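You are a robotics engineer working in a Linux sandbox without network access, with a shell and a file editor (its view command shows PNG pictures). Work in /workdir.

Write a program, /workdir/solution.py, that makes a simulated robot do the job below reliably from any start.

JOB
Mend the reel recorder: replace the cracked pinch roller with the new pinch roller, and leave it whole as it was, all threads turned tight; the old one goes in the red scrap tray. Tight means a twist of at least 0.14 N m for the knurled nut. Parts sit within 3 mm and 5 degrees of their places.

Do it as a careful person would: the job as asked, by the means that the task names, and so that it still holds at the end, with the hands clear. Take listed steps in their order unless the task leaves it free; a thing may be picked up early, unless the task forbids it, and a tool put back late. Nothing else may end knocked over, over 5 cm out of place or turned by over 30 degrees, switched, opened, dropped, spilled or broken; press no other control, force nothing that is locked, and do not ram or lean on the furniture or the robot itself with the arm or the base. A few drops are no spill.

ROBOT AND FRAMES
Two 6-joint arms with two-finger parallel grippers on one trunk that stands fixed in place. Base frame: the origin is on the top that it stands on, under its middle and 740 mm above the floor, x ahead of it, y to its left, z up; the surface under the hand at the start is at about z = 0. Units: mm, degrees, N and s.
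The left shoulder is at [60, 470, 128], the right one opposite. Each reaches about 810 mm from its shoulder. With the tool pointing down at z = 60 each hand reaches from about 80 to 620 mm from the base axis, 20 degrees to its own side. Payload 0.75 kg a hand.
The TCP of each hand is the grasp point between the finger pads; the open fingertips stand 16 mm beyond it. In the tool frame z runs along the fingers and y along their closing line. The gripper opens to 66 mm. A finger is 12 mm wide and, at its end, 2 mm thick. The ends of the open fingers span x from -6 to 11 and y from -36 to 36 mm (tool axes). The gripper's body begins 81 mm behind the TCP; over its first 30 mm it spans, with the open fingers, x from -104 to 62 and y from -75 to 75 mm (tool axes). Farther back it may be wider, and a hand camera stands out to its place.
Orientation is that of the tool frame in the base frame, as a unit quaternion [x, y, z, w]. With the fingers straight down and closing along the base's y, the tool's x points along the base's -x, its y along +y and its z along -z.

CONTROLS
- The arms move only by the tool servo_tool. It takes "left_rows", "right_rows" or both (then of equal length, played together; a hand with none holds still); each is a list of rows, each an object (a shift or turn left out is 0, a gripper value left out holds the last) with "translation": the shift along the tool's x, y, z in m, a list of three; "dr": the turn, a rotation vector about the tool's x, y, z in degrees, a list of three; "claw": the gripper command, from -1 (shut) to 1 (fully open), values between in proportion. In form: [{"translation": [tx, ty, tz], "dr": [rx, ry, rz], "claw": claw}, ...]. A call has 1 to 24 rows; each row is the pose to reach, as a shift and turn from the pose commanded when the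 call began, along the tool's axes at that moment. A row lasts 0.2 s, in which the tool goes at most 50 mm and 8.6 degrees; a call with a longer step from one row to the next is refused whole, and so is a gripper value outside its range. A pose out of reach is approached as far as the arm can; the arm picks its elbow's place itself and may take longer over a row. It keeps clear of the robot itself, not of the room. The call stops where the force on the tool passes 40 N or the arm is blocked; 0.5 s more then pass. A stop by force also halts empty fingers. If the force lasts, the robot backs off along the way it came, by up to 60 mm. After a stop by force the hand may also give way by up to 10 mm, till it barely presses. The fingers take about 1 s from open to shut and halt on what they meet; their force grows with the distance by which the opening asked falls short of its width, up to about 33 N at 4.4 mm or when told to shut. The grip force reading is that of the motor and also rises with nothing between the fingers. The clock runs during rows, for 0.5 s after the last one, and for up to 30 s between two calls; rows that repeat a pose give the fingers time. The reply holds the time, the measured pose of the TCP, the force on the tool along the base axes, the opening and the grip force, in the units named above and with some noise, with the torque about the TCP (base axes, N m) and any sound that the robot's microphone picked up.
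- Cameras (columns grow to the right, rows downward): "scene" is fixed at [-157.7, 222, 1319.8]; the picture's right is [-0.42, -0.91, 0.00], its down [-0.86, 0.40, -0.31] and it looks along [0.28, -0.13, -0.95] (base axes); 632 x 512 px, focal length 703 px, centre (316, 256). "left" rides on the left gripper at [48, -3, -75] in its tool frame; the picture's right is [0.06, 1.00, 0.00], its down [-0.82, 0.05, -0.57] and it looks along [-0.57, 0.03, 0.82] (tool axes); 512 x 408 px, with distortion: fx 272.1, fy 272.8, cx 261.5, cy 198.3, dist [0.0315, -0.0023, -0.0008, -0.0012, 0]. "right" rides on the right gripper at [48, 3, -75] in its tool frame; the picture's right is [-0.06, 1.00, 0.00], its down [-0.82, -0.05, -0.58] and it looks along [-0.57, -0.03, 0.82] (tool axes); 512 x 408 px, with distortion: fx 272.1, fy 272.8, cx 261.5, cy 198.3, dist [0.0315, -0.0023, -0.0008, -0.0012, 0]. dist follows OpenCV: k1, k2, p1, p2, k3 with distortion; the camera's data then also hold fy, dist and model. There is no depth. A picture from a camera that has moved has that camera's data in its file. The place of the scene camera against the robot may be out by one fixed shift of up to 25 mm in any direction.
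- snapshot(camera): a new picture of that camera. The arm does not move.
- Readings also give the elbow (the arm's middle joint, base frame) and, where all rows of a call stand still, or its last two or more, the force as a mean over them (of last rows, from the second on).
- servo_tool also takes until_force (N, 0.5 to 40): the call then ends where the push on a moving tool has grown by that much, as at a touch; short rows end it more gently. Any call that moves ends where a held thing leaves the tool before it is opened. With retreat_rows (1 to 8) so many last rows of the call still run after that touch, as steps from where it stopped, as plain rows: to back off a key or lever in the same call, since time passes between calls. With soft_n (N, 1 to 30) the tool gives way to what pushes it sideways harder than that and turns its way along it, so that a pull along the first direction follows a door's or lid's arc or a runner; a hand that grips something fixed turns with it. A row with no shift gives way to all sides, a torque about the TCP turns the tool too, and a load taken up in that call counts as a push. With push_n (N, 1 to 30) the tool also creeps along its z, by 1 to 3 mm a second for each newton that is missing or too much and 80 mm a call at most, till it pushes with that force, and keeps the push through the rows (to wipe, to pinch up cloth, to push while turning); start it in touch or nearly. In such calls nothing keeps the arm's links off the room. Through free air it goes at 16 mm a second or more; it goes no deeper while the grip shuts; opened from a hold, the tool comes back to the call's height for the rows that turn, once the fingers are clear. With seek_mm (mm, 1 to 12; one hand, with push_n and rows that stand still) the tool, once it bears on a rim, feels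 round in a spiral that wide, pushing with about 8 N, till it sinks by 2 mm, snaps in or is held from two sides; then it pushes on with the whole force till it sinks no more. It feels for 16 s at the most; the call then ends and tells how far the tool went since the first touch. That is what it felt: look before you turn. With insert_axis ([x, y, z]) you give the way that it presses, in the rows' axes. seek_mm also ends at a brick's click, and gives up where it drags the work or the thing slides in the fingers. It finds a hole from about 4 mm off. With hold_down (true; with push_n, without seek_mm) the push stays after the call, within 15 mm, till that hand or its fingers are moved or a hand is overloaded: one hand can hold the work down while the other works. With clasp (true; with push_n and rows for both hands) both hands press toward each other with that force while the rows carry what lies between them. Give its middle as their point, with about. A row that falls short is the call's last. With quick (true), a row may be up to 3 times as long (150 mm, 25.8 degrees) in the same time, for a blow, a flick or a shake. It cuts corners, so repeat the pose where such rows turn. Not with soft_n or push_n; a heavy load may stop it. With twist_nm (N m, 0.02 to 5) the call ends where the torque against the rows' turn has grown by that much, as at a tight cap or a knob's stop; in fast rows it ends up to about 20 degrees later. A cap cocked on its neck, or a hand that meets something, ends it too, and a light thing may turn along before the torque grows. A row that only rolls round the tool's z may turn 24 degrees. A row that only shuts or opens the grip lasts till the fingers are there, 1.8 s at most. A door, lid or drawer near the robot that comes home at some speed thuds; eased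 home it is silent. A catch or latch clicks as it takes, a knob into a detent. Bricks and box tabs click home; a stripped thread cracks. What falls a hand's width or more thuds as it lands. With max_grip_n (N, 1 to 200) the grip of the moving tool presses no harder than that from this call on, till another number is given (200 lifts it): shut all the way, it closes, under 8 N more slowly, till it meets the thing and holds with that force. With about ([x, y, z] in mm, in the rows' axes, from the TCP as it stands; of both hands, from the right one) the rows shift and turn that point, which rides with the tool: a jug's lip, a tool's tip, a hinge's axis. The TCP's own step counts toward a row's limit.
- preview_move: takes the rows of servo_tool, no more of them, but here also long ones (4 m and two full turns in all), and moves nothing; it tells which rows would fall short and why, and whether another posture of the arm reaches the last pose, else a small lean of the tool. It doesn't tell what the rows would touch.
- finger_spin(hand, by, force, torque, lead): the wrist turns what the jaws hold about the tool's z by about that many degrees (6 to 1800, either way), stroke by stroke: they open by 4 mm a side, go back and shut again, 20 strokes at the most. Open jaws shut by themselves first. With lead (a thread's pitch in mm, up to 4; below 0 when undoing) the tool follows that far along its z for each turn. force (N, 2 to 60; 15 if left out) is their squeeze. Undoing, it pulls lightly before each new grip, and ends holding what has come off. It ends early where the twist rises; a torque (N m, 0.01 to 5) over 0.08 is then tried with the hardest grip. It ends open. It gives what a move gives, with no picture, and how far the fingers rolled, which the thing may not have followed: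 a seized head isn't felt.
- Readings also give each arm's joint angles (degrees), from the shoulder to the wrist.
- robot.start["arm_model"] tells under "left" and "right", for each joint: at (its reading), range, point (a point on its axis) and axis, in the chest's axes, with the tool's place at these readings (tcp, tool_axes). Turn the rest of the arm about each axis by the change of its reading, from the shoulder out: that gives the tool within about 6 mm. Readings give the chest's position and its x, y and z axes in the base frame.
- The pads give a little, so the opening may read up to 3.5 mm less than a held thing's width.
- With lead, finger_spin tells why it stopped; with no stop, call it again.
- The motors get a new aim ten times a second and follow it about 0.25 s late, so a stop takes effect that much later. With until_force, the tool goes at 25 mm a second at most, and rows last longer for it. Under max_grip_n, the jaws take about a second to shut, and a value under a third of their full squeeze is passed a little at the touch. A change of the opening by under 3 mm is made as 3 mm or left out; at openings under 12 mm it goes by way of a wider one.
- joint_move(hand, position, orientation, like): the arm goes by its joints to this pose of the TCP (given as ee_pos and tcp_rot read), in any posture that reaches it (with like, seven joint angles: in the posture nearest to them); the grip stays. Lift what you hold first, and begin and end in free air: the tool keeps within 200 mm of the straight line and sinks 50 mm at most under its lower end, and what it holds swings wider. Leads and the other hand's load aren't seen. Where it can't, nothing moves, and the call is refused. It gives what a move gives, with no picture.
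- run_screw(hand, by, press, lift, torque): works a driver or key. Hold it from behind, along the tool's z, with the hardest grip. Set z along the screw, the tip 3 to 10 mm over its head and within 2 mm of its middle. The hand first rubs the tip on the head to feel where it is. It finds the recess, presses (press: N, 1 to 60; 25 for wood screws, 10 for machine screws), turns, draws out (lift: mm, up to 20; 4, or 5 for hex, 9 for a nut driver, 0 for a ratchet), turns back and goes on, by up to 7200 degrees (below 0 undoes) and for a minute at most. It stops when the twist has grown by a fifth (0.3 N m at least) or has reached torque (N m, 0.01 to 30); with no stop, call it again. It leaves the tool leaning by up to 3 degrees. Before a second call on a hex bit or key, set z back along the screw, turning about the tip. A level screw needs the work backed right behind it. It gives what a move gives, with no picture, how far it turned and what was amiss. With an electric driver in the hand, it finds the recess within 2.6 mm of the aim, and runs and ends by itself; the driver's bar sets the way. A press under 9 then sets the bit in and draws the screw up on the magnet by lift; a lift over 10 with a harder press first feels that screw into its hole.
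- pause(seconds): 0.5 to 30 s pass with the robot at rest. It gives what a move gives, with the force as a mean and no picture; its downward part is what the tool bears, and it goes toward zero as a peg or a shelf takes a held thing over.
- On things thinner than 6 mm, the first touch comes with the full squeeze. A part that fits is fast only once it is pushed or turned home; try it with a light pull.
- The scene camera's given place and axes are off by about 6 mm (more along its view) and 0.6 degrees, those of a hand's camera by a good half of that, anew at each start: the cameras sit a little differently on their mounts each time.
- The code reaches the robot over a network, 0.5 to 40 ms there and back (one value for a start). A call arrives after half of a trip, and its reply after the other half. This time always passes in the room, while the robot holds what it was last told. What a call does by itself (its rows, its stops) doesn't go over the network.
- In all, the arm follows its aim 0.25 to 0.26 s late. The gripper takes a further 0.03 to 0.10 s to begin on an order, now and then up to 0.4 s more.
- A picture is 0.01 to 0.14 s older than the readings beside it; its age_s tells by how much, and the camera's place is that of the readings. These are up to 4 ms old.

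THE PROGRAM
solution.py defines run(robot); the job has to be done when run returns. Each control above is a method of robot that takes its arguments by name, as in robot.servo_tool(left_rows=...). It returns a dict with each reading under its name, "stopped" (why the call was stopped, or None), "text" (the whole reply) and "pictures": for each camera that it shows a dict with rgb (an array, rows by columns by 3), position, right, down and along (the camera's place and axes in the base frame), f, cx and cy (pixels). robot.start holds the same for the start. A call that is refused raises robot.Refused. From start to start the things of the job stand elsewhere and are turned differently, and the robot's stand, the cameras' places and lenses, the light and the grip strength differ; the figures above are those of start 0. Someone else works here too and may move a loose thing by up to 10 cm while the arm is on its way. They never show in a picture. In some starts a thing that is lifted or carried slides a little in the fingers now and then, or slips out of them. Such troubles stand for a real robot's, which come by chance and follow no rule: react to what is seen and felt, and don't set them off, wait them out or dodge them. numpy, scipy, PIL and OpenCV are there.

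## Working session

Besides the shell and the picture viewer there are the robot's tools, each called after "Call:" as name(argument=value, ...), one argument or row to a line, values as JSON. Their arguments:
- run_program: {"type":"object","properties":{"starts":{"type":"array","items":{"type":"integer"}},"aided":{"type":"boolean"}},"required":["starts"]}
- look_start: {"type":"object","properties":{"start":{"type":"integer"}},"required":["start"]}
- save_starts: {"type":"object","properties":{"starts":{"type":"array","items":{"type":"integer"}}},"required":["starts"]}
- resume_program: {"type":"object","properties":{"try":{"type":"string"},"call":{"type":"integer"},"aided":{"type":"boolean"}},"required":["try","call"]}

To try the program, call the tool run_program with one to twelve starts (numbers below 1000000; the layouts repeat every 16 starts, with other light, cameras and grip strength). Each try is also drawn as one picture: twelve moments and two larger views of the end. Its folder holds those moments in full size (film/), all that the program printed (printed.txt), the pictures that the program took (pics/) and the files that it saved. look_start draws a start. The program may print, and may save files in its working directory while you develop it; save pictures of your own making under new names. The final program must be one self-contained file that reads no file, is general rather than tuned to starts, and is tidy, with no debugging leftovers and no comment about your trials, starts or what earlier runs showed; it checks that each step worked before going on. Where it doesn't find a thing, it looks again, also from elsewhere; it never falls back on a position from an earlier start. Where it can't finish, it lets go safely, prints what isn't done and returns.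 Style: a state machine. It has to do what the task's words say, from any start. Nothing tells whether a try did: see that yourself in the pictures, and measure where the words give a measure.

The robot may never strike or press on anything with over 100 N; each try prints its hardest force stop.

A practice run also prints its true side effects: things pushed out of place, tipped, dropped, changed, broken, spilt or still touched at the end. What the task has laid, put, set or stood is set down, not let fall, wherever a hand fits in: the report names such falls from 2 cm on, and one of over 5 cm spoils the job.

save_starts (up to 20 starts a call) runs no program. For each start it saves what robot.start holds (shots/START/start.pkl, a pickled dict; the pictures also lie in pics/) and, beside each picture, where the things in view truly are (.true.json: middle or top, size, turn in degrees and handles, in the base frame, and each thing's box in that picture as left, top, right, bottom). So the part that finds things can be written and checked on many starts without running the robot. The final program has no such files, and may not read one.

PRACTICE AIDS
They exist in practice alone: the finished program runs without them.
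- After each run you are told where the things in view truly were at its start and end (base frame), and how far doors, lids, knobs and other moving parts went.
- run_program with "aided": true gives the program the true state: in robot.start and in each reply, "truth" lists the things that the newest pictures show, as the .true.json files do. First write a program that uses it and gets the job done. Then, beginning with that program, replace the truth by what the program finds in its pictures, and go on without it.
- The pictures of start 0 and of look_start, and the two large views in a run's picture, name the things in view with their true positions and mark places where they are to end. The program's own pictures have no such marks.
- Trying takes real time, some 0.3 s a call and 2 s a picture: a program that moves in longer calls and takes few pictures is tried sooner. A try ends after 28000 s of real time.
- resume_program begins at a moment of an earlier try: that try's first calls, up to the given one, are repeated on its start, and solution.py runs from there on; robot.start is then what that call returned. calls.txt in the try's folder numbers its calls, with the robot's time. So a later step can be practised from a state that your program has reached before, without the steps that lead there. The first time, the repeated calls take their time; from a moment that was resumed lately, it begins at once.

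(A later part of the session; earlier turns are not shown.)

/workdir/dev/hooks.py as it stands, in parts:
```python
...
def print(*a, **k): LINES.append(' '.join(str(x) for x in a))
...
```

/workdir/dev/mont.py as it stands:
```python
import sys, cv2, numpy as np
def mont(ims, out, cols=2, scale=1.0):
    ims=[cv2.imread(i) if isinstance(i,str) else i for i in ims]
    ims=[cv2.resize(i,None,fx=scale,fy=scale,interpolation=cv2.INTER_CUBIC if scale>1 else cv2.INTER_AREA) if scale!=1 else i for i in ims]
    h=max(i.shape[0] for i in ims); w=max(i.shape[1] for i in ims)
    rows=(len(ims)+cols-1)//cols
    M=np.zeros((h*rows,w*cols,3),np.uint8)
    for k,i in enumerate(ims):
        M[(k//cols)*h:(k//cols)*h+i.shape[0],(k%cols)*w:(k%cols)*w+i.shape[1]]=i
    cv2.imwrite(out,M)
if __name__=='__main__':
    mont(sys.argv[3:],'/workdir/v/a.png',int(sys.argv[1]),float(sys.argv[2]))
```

```bash
cd /workdir/dev; cmp ../solution.py final_042.py && echo same; python3 - <<'EOF'
import glob, cv2, numpy as np
from mont import mont
def pics(d): return sorted(glob.glob(d+'/pics/*.png'), key=lambda p:int(p.split('/')[-1].split('_')[0]))
P=pics('/workdir/runs/042_start75'); print(len(P),[p.split('/')[-1][:5] for p in P[14:]][:60])
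ims=[]
for p in P[16:24]+P[-4:]:
    im=cv2.imread(p); cv2.putText(im,p.split('/')[-1][:5],(4,28),0,1,(0,255,255),2); ims.append(im)
mont(ims,'/workdir/v/a.png',4,0.62)
EOF
sed -n '38,58p' ../runs/042_start75/calls.txt | tr '\n' ';'
```

```text
same
120 ['036_r', '039_r', '042_r', '049_r', '061_r', '063_r', '066_r', '068_r', '071_r', '073_r', '076_r', '078_r', '081_r', '083_r', '086_r', '088_r', '091_r', '093_r', '097_r', '100_r', '102_r', '105_r', '107_r', '110_r', '112_r', '114_r', '117_r', '119_r', '124_l', '126_l', '131_r', '133_r', '138_l', '140_l', '143_l', '147_r', '149_r', '152_r', '154_r', '159_l', '161_l', '165_r', '168_r', '170_r', '175_l', '177_l', '180_l', '182_l', '187_r', '189_r', '192_r', '195_r', '199_r', '201_r', '205_r', '207_r', '210_r', '212_r', '215_r', '217_r']
38 60.8 s servo_tool;39 62.9 s servo_tool;40 62.9 s snapshot;41 63.9 s servo_tool;42 66.5 s servo_tool;43 67.2 s joint_move;44 68.1 s servo_tool;45 69.6 s servo_tool;46 70.9 s servo_tool;47 75.1 s servo_tool;48 75.8 s servo_tool;49 75.8 s snapshot;50 78.5 s servo_tool;51 78.5 s snapshot;52 81.8 s servo_tool;53 81.8 s snapshot;54 85.8 s servo_tool;55 85.8 s snapshot;56 89.6 s servo_tool;57 89.6 s snapshot;58 93.1 s servo_tool;
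```

View /workdir/v/a.png

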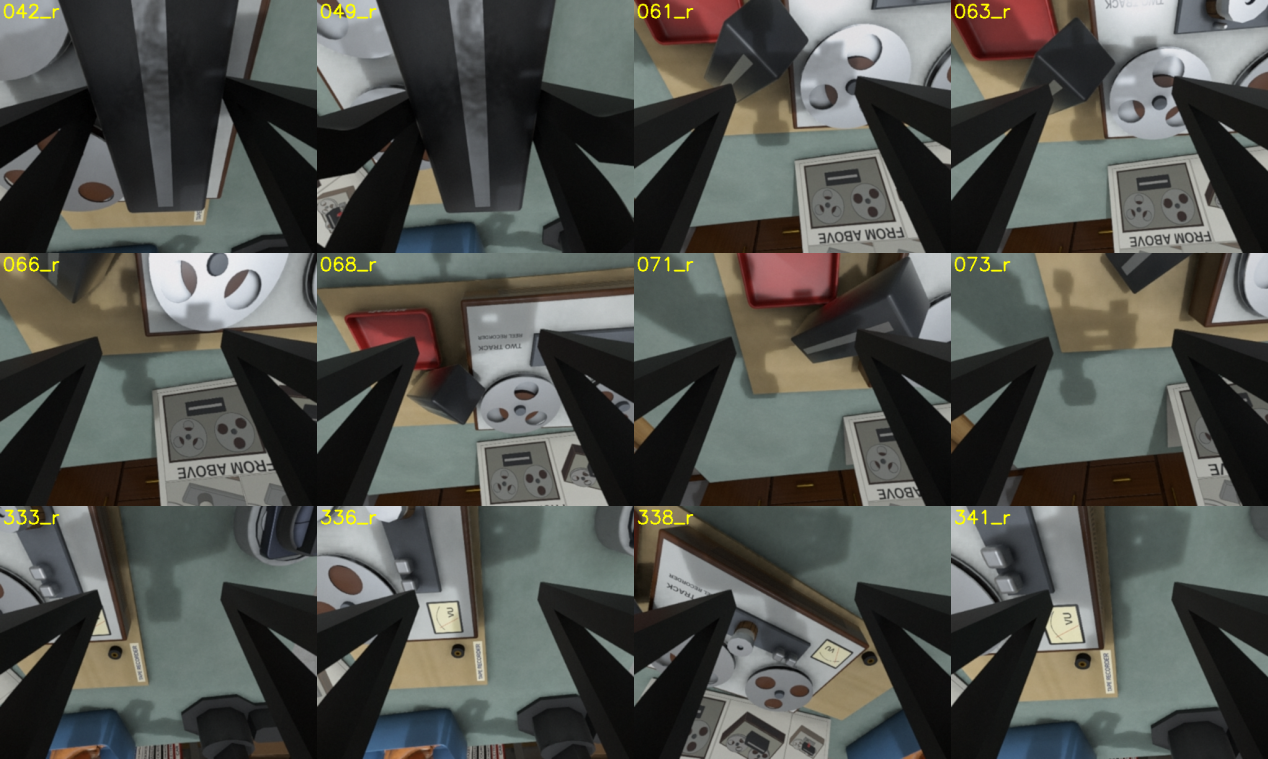

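```bash
cd /workdir; ls; cmp solution.py dev/final_042.py && echo same; wc solution.py; ls dev dev/src; cat dev/stack.py
```

```text
dev
pics
runs
shots
solution.py
start0
v
same
 1854 10279 88472 solution.py
dev:
A.pkl
A2.pkl
A3.pkl
__pycache__
ba.py
ba.txt
ba2.py
ba3.py
build.sh
chaos.py
common.py
crop.py
crops.py
e1.py
e10.py
e11.py
e12.py
e13.py
e14.py
e15.py
e16.py
e2.py
e3.py
e4.py
e5.py
e6.py
e7.py
e8.py
e9.py
ed.py
final_038.py
final_040.py
final_042.py
fing.py
geo.py
hooks.py
hooks_old.py
kin.py
kinlib.py
lib0.py
lk.py
m1.py
mont.py
offl.py
src
src_025
src_026
src_035
src_037
src_old
stack.py
summ.py
t_213.py
t_col.py
t_cover.py
t_cover2.py
t_crowd.py
t_disc.py
t_flip.py
t_hand.py
t_inv.py
t_lag.py
t_nut.py
t_nut2.py
t_plate.py
t_reach.py
t_rec.py
t_rim.py
t_rim2.py
t_rim3.py
t_rim4.py
t_roll.py
t_scene.py
t_stiff.py
upg.py
x1.py
x2.py
x3.py
x4.py

dev/src:
00_head.py
10_geometry.py
20_shapes.py
30_vision.py
35_parts.py
40_arm.py
50_bench.py
60_hands.py
70_job.py
import sys, glob, cv2, numpy as np
from mont import mont
ims=[]
for d in sorted(glob.glob('/workdir/runs/%s_start*'%sys.argv[1])):
    P=sorted(glob.glob(d+'/pics/*.png'), key=lambda p:int(p.split('/')[-1].split('_')[0]))
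    im=cv2.imread(P[-int(sys.argv[2])])[110:310,160:360]
    im=cv2.resize(im,None,fx=1.6,fy=1.6,interpolation=cv2.INTER_CUBIC)
    cv2.putText(im,d.split('start')[-1],(4,18),0,.7,(0,255,255),2); ims.append(im)
mont(ims,'/workdir/v/a.png',4,1)
```

```bash
cd /workdir/dev; cat mont.py; cat offl.py | head -60; python - <<'E'
import glob, cv2, numpy as np
from mont import mont
ims=[]
for d in sorted(glob.glob('/workdir/runs/042_start*')):
    P=sorted(glob.glob(d+'/pics/*.png'), key=lambda p:int(p.split('/')[-1].split('_')[0]))
    im=cv2.imread(P[-12])[50:190,190:330]
    im=cv2.resize(im,None,fx=2.3,fy=2.3,interpolation=cv2.INTER_CUBIC)
    cv2.putText(im,d.split('start')[-1],(4,18),0,.7,(0,255,255),2); ims.append(im)
mont(ims,'/workdir/v/a.png',4,1)
E
```

```text
import sys, cv2, numpy as np
def mont(ims, out, cols=2, scale=1.0):
    ims=[cv2.imread(i) if isinstance(i,str) else i for i in ims]
    ims=[cv2.resize(i,None,fx=scale,fy=scale,interpolation=cv2.INTER_CUBIC if scale>1 else cv2.INTER_AREA) if scale!=1 else i for i in ims]
    h=max(i.shape[0] for i in ims); w=max(i.shape[1] for i in ims)
    rows=(len(ims)+cols-1)//cols
    M=np.zeros((h*rows,w*cols,3),np.uint8)
    for k,i in enumerate(ims):
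        M[(k//cols)*h:(k//cols)*h+i.shape[0],(k%cols)*w:(k%cols)*w+i.shape[1]]=i
    cv2.imwrite(out,M)
if __name__=='__main__':
    mont(sys.argv[3:],'/workdir/v/a.png',int(sys.argv[1]),float(sys.argv[2]))
import sys, pickle, subprocess, os, importlib
subprocess.run('cat /workdir/dev/src/*.py > /tmp/core.py', shell=True)
sys.path.insert(0,'/tmp')
from core import *
np.set_printoptions(suppress=True, linewidth=200, precision=2)
def load(run): return pickle.load(open(f'/workdir/runs/{run}/looks.pkl','rb'))
def view_of(l):
    v=View(l['pic']); v.pose=l['pose']; v.tool=l['tool']; sh=v.grey.shape
    v.blind=np.unpackbits(l['blind'])[:sh[0]*sh[1]].reshape(sh)>0
    v.fingers=np.unpackbits(l.get('fingers',l['blind']))[:sh[0]*sh[1]].reshape(sh)>0
    return v
def bench_of(l):
    b=Bench()
    for p in b.parts[:5]:
        s=l['parts'][p.name]; p.pose,p.mounted,p.known,p.held=s['pose'],s['mounted'],s['known'],s['held']
        if s['held'] is not None:
            p.holder=type('H',(),{'tool':staticmethod(lambda: l['tool'])})
    b.tray.pose,b.tray.known=l['tray']; b.update_recorder()
    return b
def truth(l,name):
    T={t['name']:t for t in l['truth'] or [] if 'centre' in t}
    rec=T.get('reel recorder',l.get('rec'))
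    if name not in T or rec is None: return None
    return carry(inverse(upright((*rec['centre'][:2],0),rec['yaw'])),T[name]['centre']),T[name].get('tilt'),wrapped(T[name].get('yaw',0)-rec['yaw'])
def draw(v,outline,good=None,scale=2,im=None,col=(0,255,0)):
    if im is None: im=cv2.resize(np.ascontiguousarray(v.rgb[...,::-1].astype(np.uint8)),None,fx=scale,fy=scale,interpolation=cv2.INTER_CUBIC)
    px=v.pixels(outline[:,0] if outline.ndim==3 else outline)
    for k,p in enumerate(px):
        if np.abs(p).max()<2000: cv2.circle(im,tuple(((p+.5)*scale).astype(int).tolist()),1,col if good is None or good[k] else (0,0,255),-1)
    return im
```

View /workdir/v/a.png

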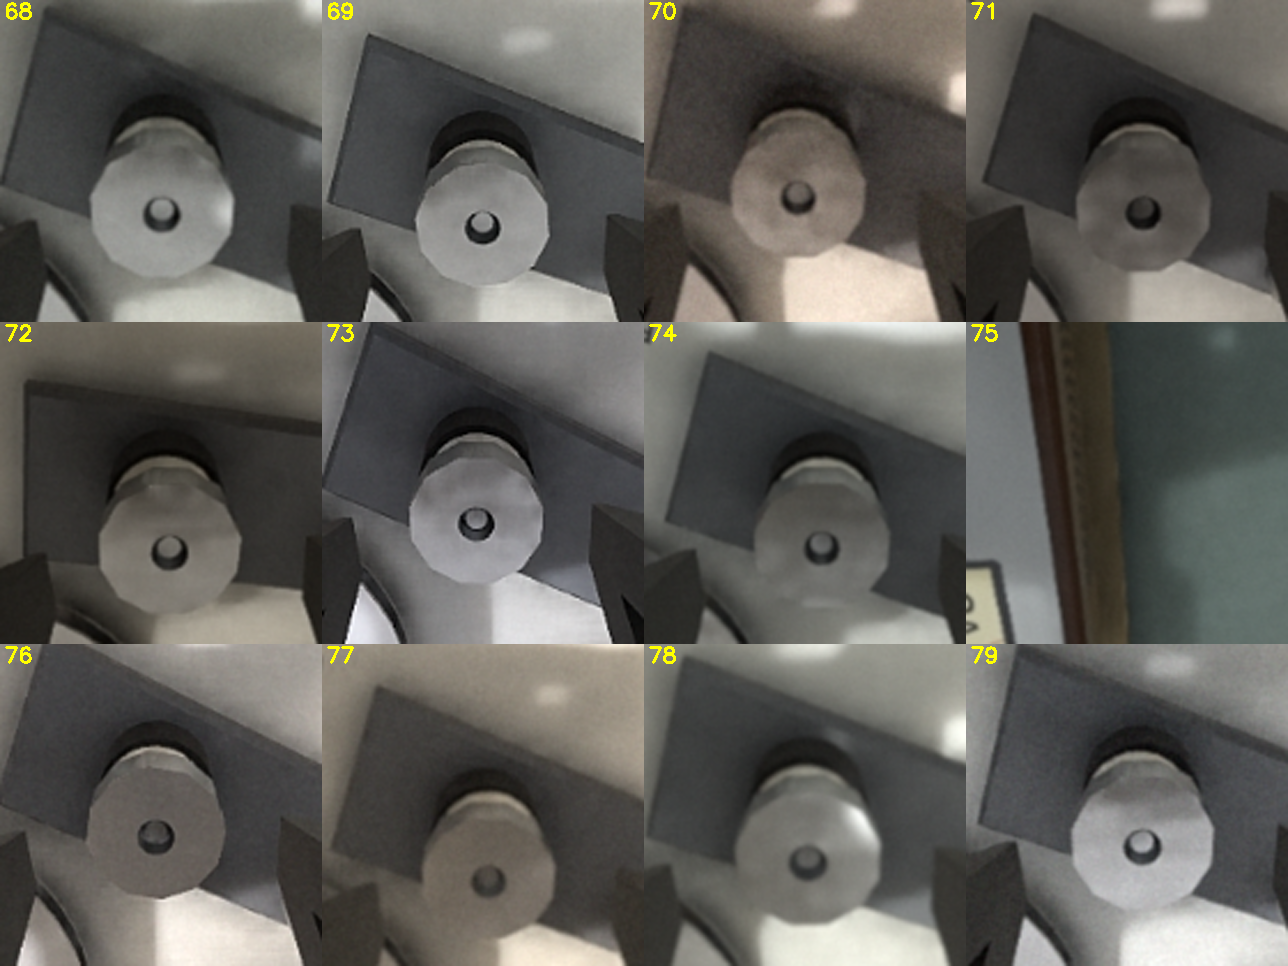

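```bash
cd /workdir/dev; ls ../runs/042_start75 ../runs/042_start75/film; for d in ../runs/042_start*; do echo "$d: $(tr '\n' '|' < $d/printed.txt | cut -c1-600)"; done
```

```text
../runs/042_start75:
calls.txt
film
film.png
pics
printed.txt
solution.py

../runs/042_start75/film:
00_0s.png
01_24s.png
02_47s.png
03_70s.png
04_98s.png
05_130s.png
06_177s.png
07_227s.png
08_286s.png
09_358s.png
10_446s.png
11_550s.png
../runs/042_start68: The knurled nut is turned tight, with 0.37 N m.|The recorder is mended.|
../runs/042_start69: The knurled nut is turned tight, with 0.30 N m.|The recorder is mended.|
../runs/042_start70: The knurled nut is turned tight, with 0.42 N m.|The recorder is mended.|
../runs/042_start71: The knurled nut is turned tight, with 0.27 N m.|The recorder is mended.|
../runs/042_start72: The knurled nut is turned tight, with 0.26 N m.|The recorder is mended.|
../runs/042_start73: The knurled nut is turned tight, with 0.28 N m.|The recorder is mended.|
../runs/042_start74: The knurled nut is turned tight, with 0.40 N m.|The recorder is mended.|
../runs/042_start75: Trouble in the step 'take off the head cover': the right arm was stopped (stopped in row 7 (right hand): the held thing left the tool; the commanded pose is now the measured one).|Trouble in the step 'take off the head cover': the head cover is not to be found.|Trouble in the step 'take off the head cover': the head cover cannot be picked up.|Trouble in the step 'take off the head cover': the head cover cannot be picked up.|Trouble in the step 'take off the head cover': the head cover cannot be picked up.|Not done: take off the head cover; unscrew the knurled nut; lift off the dust washer; put
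../runs/042_start76: The knurled nut is turned tight, with 0.38 N m.|The recorder is mended.|
../runs/042_start77: The knurled nut is turned tight, with 0.32 N m.|The recorder is mended.|
../runs/042_start78: The knurled nut is turned tight, with 0.30 N m.|The recorder is mended.|
../runs/042_start79: The knurled nut is turned tight, with 0.42 N m.|The recorder is mended.|
```

```bash
cd /workdir/dev; wc -l src/*; cat src/00_head.py src/35_parts.py
```

```text
   11 src/00_head.py
  127 src/10_geometry.py
   75 src/20_shapes.py
  197 src/30_vision.py
  400 src/35_parts.py
  343 src/40_arm.py
  103 src/50_bench.py
  380 src/60_hands.py
  218 src/70_job.py
 1854 total
"""Mends the reel recorder: replaces its cracked pinch roller and puts everything back as it was.

A state machine takes off the head cover, the knurled nut and the dust washer, puts the cracked roller in the
scrap tray, and builds the recorder up again round the new roller. The arms' readings are too rough for this,
so each hand camera keeps measuring the hand against an edge model of the recorder. Units: mm, degrees, N.
"""

from collections import Counter
from enum import Enum
from itertools import product


# ---------------------------------------------------------------- the loose things

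# How far the shift and turn of a part may be from those expected.
LYING = [3, 3, 0.4, 0.3, 0.3, 6]
PROPPED = [5, 5, 8, 10, 10, 6]
ON_POST = [0.3, 0.3, 2.5, 0.3, 0.3, 1]


class Part:
    """A piece of the recorder. Its pose has the origin in the middle of its foot."""

    postures = ()  # other ways in which it may come to rest after a fall, each modelled as a part of its own

    def __init__(self, name, width, height, grip_level, squeeze, seat=(0, 0, 0), entry_level=0):
        self.name, self.width, self.height = name, width, height
        self.grip_level, self.squeeze, self.seat = grip_level, squeeze, np.array(seat)
        self.entry_level, self.clear_level = entry_level, max(entry_level, POST_TOP) + 14
        self.pose = frame(seat)
        self.mounted, self.known = True, True
        self.holder, self.held = None, None

    @property
    def place(self):
        return (self.holder.tool() @ self.held if self.holder else self.pose)[:3, 3]

    @property
    def seated(self):
        return self.known and self.mounted and not self.holder and abs(self.place[2] - self.seat[2]) < 1.8

    @property
    def over_seat(self):
        """Where the fingertips are when they hold the part clear over its seat."""
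        return np.array([*self.seat[:2], self.clear_level + self.grip_level])

    @property
    def overlap(self):
        """How far the fingertips reach down past the top of the held part."""
        return FINGERTIP - carry(self.held, (0, 0, self.height))[2]

    def grasp(self, heading, lean=0.0):
        middle = carry(self.pose, (0, 0, self.height / 2))
        return tips_at(middle + [0, 0, self.grip_level - self.height / 2 + 0.1 * abs(lean)], heading, lean)

    def hand_for(self, place, heading):
        """The tool pose that holds the part upright with its foot at a place."""
        hand = inverse(self.held)
        return upright(place, heading + 180 - yaw_of(hand)) @ hand

    def take_into(self, arm):
        """Notes the part as held; the pads centre and square it along their closing line."""
        in_hand = inverse(arm.tool()) @ self.pose
        up, across = unit(in_hand[:3, 2] * (1, 0, 1)), (0, np.copysign(1, in_hand[1, 1]), 0)
        self.held = frame(in_hand[:3, 3] * (1, 0, 1), np.column_stack([np.cross(across, up), across, up]))
        self.holder, arm.part = arm, self

    def leave_hand(self):
        self.settle_at(self.holder.tool() @ self.held)
        self.holder.part = self.holder = None

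    def fills(self, opening):
        return self.width - 6 < opening < self.width + 1.5

    def facing(self, eye):
        """Which of its edges can be seen from a point in its own frame: the top ones and the near foot."""
        points, outward = self.edges[:, 0], self.edges[:, 2]
        return (points[:, 2] > self.height / 2) | (np.sum(outward * unit(eye - points), 1) > 0.05)

    def fit(self, view, pose, spread, reaches, hidden=()):
        """Fits the part's edges near a pose; the result has .pose and tells by .good and .sure if it is there."""
        mask = view.fingers | view.shadow(hidden, 2)

        def trace(x):
            return view.trace(carry_outline(nudged(pose, x), self.edges))

        def visible(x, pixels):
            return view.shows(pixels, mask) & self.facing(carry(inverse(nudged(pose, x)), view.pose[:3, 3]))

        fit = Fit(view, trace, visible, np.zeros(6), spread, reaches, signed=False)
        fit.pose = nudged(pose, fit.x)
        fit.good = fit.count >= 30 and fit.share >= 0.42 and self.has_its_colours(view, fit.pose)
        fit.sure = fit.good and fit.count >= 42 and fit.share >= 0.68
        return fit

    def colour_at(self, view, pose, points):
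        """The median colour of the part at some of its points, or None where the fingers hide them."""
        pixels = view.pixels(carry(pose, points))
        shown = view.shows(pixels, view.fingers)
        return np.median(view.colours(pixels[shown]), 0) + 4 if shown.sum() >= 4 else None

    def fit_in_hand(self, view):
        """Fits the held part, which the pads keep centred and square along their closing line."""
        axes = np.kron(np.eye(2), view.tool[:3, :3])
        spread = axes @ np.diag(np.square([1.5, 0.3, 2.5, 0.3, 3.0, 0.3])) @ axes.T
        pose = view.tool @ self.held
        fit = self.fit(view, pose, spread, (3, 2, 2), self.hidden_at(pose))
        if fit.sure and np.linalg.norm(fit.x[:3]) < 2:
            return fit
        others = [self.fit(view, raised(pose, -drop), spread, (7, 5, 3, 2, 2), self.hidden_at(pose))
                  for drop in np.arange(-3, self.overlap, 2)]
        fit = max([fit] + others, key=lambda other: (other.good, other.count - 5 * (other is not fit)))
        if np.linalg.norm(fit.pose[:3, 3] - pose[:3, 3]) > 2:
            fit = self.fit(view, fit.pose, spread, (3, 2, 2), self.hidden_at(fit.pose))
        return fit

    def hidden_at(self, pose):
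        return []

    def has_its_colours(self, view, pose):
        return True

    def fits_at_home(self, view):
        return []

    def fits_around(self, view, bench, centre, reach):
        return [self.fit(view, pose, LYING, (4, 3, 2)) for pose in self.candidates(view, bench, centre, reach)]

    def settle_at(self, pose):
        self.pose = pose if lean_of(pose) > 2 else upright(pose[:3, 3], yaw_of(pose))

    def find(self, view, bench, centre, reach):
        """Looks for the part where it should be, then within `reach` mm of `centre`; keeps what it finds."""
        fits = self.fits_at_home(view)
        if not self.mounted:
            fits.append(self.fit(view, self.pose, PROPPED if lean_of(self.pose) > 2 else LYING, (5, 3, 2)))
        fits = [fit for fit in fits if (fit.good if self.known else fit.sure)]
        if not any(fit.sure or self.mounted for fit in fits):
            fits += [fit for fit in self.fits_around(view, bench, centre, reach) if fit.sure]
        fits = [fit for fit in fits if not bench.taken(fit.pose[:3, 3], self)]
        if fits:
            self.settle_at(max(fits, key=lambda fit: fit.merit).pose)
        self.known = bool(fits)
        return self.known


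class Disc(Part):
    """A round part with a bore, which sits on the post."""

    # Shifts and turns of the hand that free the part where it catches on its way down.
    WIGGLE = [(1.5, 0, 6), (1, 1, 12), (0, 0, 18), (-1, -1, 12), (0, -1.5, 6), (0, 0, 0),
              (0, 1.5, -6), (-1, 1, -12), (0, 0, -18), (1, -1, -12), (-1.5, 0, -6), (0, 0, 0)]

    def __init__(self, name, radius, inner, height, grip_level, squeeze, seat, boss=0.0):
        super().__init__(name, 2 * radius, height, grip_level, squeeze, (*POST, seat), POST_TOP)
        self.radii = (radius, inner)
        self.edges = np.concatenate([circle((0, 0, height), radius, 1, 48), circle((0, 0, boss), radius, 1, 48),
                                     circle((0, 0, height), inner, 1, 32)])
        self.body = cylinder(0, 0, radius + 0.5, 0, height)
        self.foot = self.room = np.vstack([circle((0, 0, 0), radius, 1, 8)[:, 0], np.zeros(3)])
        self.block = (0, 0, 0, 0, radius, height)
        self.on_rim = DiscOnRim(self, boss)
        self.postures = [self.on_rim]

    def usual_heading(self, arm):
        """The fingers close along the deck's front edge, as the capstan stands close behind the post."""
        return 90

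    def ways_round(self, arm):
        """Headings from which it can be gripped, each with its width that way and a price in mm of room."""
        return [(heading, self.width, abs(heading - 90) / 200) for heading in arm.headings]

    def hidden_at(self, pose):
        top = pose[2, 3] + self.height
        return [cylinder(*POST, 3.2, top, POST_TOP)] if apart(pose[:3, 3], POST) < 3 and top < POST_TOP else []

    def fits_at_home(self, view):
        if apart(self.pose[:3, 3], POST) > 25:
            return []
        levels = [self.pose[2, 3]] if self.mounted and self.known else np.arange(self.seat[2], POST_TOP + 1, 3.5)
        poses = [frame((*POST, level)) for level in levels]
        return [self.fit(view, pose, ON_POST, (4, 3, 2), self.hidden_at(pose)) for pose in poses]

    def candidates(self, view, bench, centre, reach):
        return [frame((*middle, level)) for level in LEVELS
                for middle in search_rings(view, self.radii, centre, reach, level + self.height, 6)
                if abs(bench.surface(middle, self) - level) < 3]

    def settle_at(self, pose):
        self.mounted = apart(pose[:3, 3], POST) < 2 and self.seat[2] - 3 < pose[2, 3] < POST_TOP + 1
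        self.pose = frame((*POST, pose[2, 3])) if self.mounted else frame(pose[:3, 3])

    def has_its_colours(self, view, pose):
        hub, rim = (self.colour_at(view, pose, circle((0, 0, self.height), radius, 1, 24)[:, 0])
                    for radius in (4.8, 8.3))
        return hub is not None and rim is not None and self.looks_like(hub, rim)

    def looks_like(self, hub, rim):
        """Nut and washer are of one pale colour all over."""
        return warmth(rim) < 0.25 and abs(warmth(hub) - warmth(rim)) < 0.06


class DiscOnRim(Part):
    """A disc that has fallen and stands on its rim, its axis along y."""

    def __init__(self, disc, boss):
        radius, inner = disc.radii
        super().__init__(disc.name, disc.height, 2 * radius, 0.6 * radius, disc.squeeze)
        self.boss = boss
        self.mounted = self.known = False
        half = np.array([0, 0, (disc.height - boss) / 2])
        rings = [circle(side * half, ring, 1, count) for side in (-1, 1) for ring, count in ((radius, 48), (inner, 20))]
        tread = [segment(point - half, point + half, outward, 6)[1:-1]
                 for point, _, outward in circle((0, 0, 0), radius, 1, 30)]
        tipped = frame((0, 0, radius), turn((90, 0, 0)))
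        self.edges = carry_outline(tipped, np.concatenate(rings + tread))
        self.body = carry(tipped, disc.body - (0, 0, disc.height / 2))
        self.foot = box(-radius, radius, -half[2], half[2], 0, 0)
        self.room = np.concatenate([2.5 * disc.foot, disc.foot])
        self.block = (0, 0, radius, half[2], 0, 2 * radius)

    def usual_heading(self, arm):
        return 90

    def ways_round(self, arm):
        """By its faces, or across its diameter where a face stands against something."""
        middle = arm.headings.mean()
        return [(middle + wrapped(yaw_of(self.pose) + swing - middle, 180), width, price)
                for swing, width, price in ((0, self.width, 0), (90, self.height, 6))]

    def fills(self, opening):
        return self.width - 6 < opening < self.height + 1.5

    def facing(self, eye):
        """From one or many points: the rings of the near face, the near half of the far rim, and the tread's sides."""
        points, along, outward = np.moveaxis(self.edges, 1, 0)
        sight = unit(eye[..., None, :] - points)
        radial, axial = np.sum(outward * sight, -1), np.sign(points[:, 1]) * sight[..., 1]
        on_tread = np.hypot(points[:, 0], points[:, 2] - self.height / 2) > self.height / 2 - 0.1
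        return np.where(np.abs(along[:, 1]) > 0.5, np.abs(radial) < 0.105, (axial > 0.15) | (on_tread & (radial > 0)))

    def candidates(self, view, bench, centre, reach):
        """Tries its outline, turned every way, on the free surfaces wherever the picture shows bent edges."""
        span = np.arange(-reach, reach, 2.0)
        spots = np.stack(np.meshgrid(span, span), -1).reshape(-1, 2) + centre
        spots = np.column_stack([spots, bench.heights(spots, 0, self)])
        pixels = view.pixels(spots + (0, 0, 0.6 * self.height))
        free = view.shows(pixels) & (bench.heights(spots, 1.5, self) == spots[:, 2])
        doubled = edge_field(view.rgb)
        bends = gaussian_filter(np.abs(doubled), 7) - np.abs(gaussian_filter(doubled, 7))
        doubled = gaussian_filter(doubled, 0.8) - gaussian_filter(doubled, 12)
        spots = spots[free][np.argsort(-bends[tuple(pixels[free].astype(int).T[::-1])])[:2500]]
        scores, yaws = [], range(0, 180, 12)
        for yaw in yaws:
            axes = turn((0, 0, yaw))
            spot, sample = np.nonzero(self.facing((view.pose[:3, 3] - spots) @ axes))
            edges = self.edges[sample] @ axes.T
            edges[:, 0] += spots[spot]
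            pixels, normals = view.trace(edges)
            column, row = np.clip(np.rint(pixels).astype(int), 0, np.array(view.grey.shape[::-1]) - 1).T
            agreement = (doubled[row, column] * (normals @ [1, -1j]) ** 2).real * view.shows(pixels)
            scores.append(np.bincount(spot, agreement, len(spots)))
        found = []
        for k in np.argsort(-np.max(scores, 0)):
            if len(found) < 8 and all(apart(spots[k], pose[:3, 3]) > 8 for pose in found):
                found.append(upright(spots[k], yaws[np.argmax([score[k] for score in scores])]))
        return found

    def toward_foot(self, view):
        """The way along its axis to the side where the boss of its foot stands out, as seen edge on."""
        def bulge(side):
            y = side * (self.width - self.boss) / 2 + side * 0.6 * self.boss
            boss, before, behind = (
                view.colours(view.pixels(carry(self.pose, [(x, y, self.height / 2) for x in across]))).mean(0)
                for across in (range(-4, 5), (-10, -9), (9, 10)))
            return min(np.linalg.norm(boss - before), np.linalg.norm(boss - behind))

        return max((-1, 1), key=bulge) * self.pose[:3, 1]


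class Nut(Disc):
    """The knurled nut, which stands on a low boss."""

    def __init__(self):
        sizes, boss = ("knurled nut", 12.2, 3.2, 11.0, 2.0, 200, NUT_SEAT), 1.9
        super().__init__(*sizes, boss)
        self.upside_down = other = Disc(*sizes)
        other.edges[:48, 0, 2] -= boss
        other.pose, other.mounted, other.known = np.eye(4), False, False
        self.postures.append(other)

    def find(self, view, bench, centre, reach):
        """Does not count as found where it lies upside down, which shows in how high its bore stands over its rim."""
        if super().find(view, bench, centre, reach) and not self.mounted:
            right, wrong = (shape.fit(view, self.pose, LYING, (5, 3, 2)) for shape in (self, self.upside_down))
            self.upside_down.pose, self.upside_down.known = self.pose, wrong.count > right.count + 10
            self.known = not self.upside_down.known
        return self.known


def warmth(colour):
    return (colour[0] - colour[2]) / (colour[0] + colour[2])


def may_be_brass(colour):
    """Yellow, or white with glare."""
    return warmth(colour) > 0.3 or colour[0] > 225


class NewRoller(Disc):
    def looks_like(self, hub, rim):
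        """Black rubber round a brass hub."""
        return may_be_brass(hub) and warmth(rim) < 0.24 and rim[0] < 0.65 * hub[0]


class CrackedRoller(Disc):
    def looks_like(self, hub, rim):
        """Brown rubber round a brass hub."""
        return may_be_brass(hub) and warmth(rim) >= 0.24 and rim[0] > 0.3 * hub[0]


class Cover(Part):
    """The black head cover, with a light stripe along its top."""

    WIGGLE = [(1.5, 0, 0), (1.5, 1.5, 0.8), (0, 1.5, 0.8), (-1.5, 1.5, 0), (-1.5, 0, -0.8), (-1.5, -1.5, -0.8),
              (0, -1.5, 0), (1.5, -1.5, 0), (0, 0, 0)]

    def __init__(self):
        super().__init__("head cover", 45.0, 47.0, 12.0, 200, COVER_SEAT, 72.7)
        sides = [segment((-56, 22.1 * k, 45.4), (56, 22.1 * k, 45.4), (0, k, 0), 38) for k in (-1, 1)]
        ends = [segment((57.8 * k, -20, 45.9), (57.8 * k, 20, 45.9), (k, 0, 0), 14) for k in (-1, 1)]
        self.edges = np.concatenate([rectangle(-50.1, 50.1, -4.1, 4.1, 47.45, 1, 2.5)] + sides + ends)
        self.body = COVER_BODY
        self.foot = self.room = np.array(list(product(np.linspace(-58.5, 58.5, 9), np.linspace(-22.5, 22.5, 4), [0])))
        self.block = (0, 0, 58.5, 22.5, 0, 47)

    def usual_heading(self, arm):
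        return 90 + 90 * arm.sign

    def fits_at_home(self, view):
        if apart(self.pose[:3, 3], self.seat) > 30:
            return []
        rises = (0,) if self.mounted and self.known else (0, 6)
        return [self.fit(view, frame(self.seat + [0, 0, rise]), [1.5, 1.5, 2, 1, 1, 1], (7, 5, 3, 2)) for rise in rises]

    def candidates(self, view, centre, reach, level):
        stripe = carry_outline(frame((0, 0, level)), COVER_STRIPE)
        yaws = yaw_of(self.pose) + np.arange(-88, 90, 4)
        found = search_outline(view, stripe, np.asarray(centre), (reach, reach), level + self.height, yaws, 0.7)
        return [upright((x, y, level), yaw) for _, x, y, yaw in found[:3]]

    def fits_around(self, view, bench, centre, reach):
        """Tries it flat on each surface, and then propped up on something."""
        poses = [pose for level in LEVELS + (40.0, 92.0) for pose in self.candidates(view, centre, reach, level)]
        fits = [self.fit(view, pose, LYING, (4, 3, 2)) for pose in poses
                if abs(bench.surface(pose[:2, 3], self) - pose[2, 3]) < 3]
        if not any(fit.sure for fit in fits):
            fits = [self.fit(view, pose, PROPPED, (9, 6, 4, 3, 2)) for pose in poses]
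        return fits

    def settle_at(self, pose):
        self.mounted = apart(pose[:3, 3], self.seat) < 5 and pose[2, 3] < self.seat[2] + 10
        super().settle_at(pose)

    def has_its_colours(self, view, pose):
        along = np.linspace(-45, 45, 16)
        stripe, top = (self.colour_at(view, pose, [(x, y, self.height) for x in along for y in across])
                       for across in ((0,), (-8, 8)))
        return stripe is not None and top is not None and stripe.mean() > 1.15 * top.mean()


class Tray:
    """The red scrap tray."""

    name = "red scrap tray"
    postures = ()

    def __init__(self, hint):
        self.pose, self.known = frame(hint), False

    @property
    def middle(self):
        return np.array([*self.pose[:2, 3], TRAY_FLOOR])

    def holds(self, part):
        return part.known and np.all(np.abs(carry(inverse(self.pose), part.place) - (0, 0, TRAY_FLOOR)) < (42, 32, 6))

    def find(self, view, bench, centre, reach):
        """Lays its rectangle over as much red, and as little else, as the picture allows."""
        scale, size = 0.5, 67
        colours, shown, grid = view.from_above(centre, (reach + size,) * 2, TRAY_RIM - 2, scale)
        red, green, blue = np.moveaxis(colours, -1, 0)
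        is_red = (red - green > 0.25 * red + 8) & (green - blue < 0.22 * (red - green))
        shown &= np.any(np.abs(grid[..., :2]) > (128, 98), -1)
        evidence = (np.where(is_red, 1.0, -0.7) * shown).astype(np.float32)
        reluctance = 0.02 * np.linalg.norm(grid[..., :2] - self.pose[:2, 3], axis=-1)
        span = np.arange(-size, size + 1, 1 / scale)
        offsets = np.stack(np.broadcast_arrays(span[None], span[:, None], 0.0), -1)
        found = []
        for change in range(-90, 90, 5):
            yaw = yaw_of(self.pose) + change
            stencil = np.all(np.abs(offsets @ turn([0, 0, yaw]))[..., :2] < (50.5, 40.5), -1).astype(np.float32)
            score = cv2.filter2D(evidence, -1, stencil, borderType=cv2.BORDER_CONSTANT) - reluctance
            x, y, _ = grid.reshape(-1, 3)[score.argmax()]
            found.append(((score.max() - 0.2 * abs(change)) / stencil.sum(), x, y, yaw))
        share, x, y, yaw = max(found)
        self.known = share > 0.35
        if self.known:
            self.pose = upright((x, y, 0), yaw)
        return self.known
```

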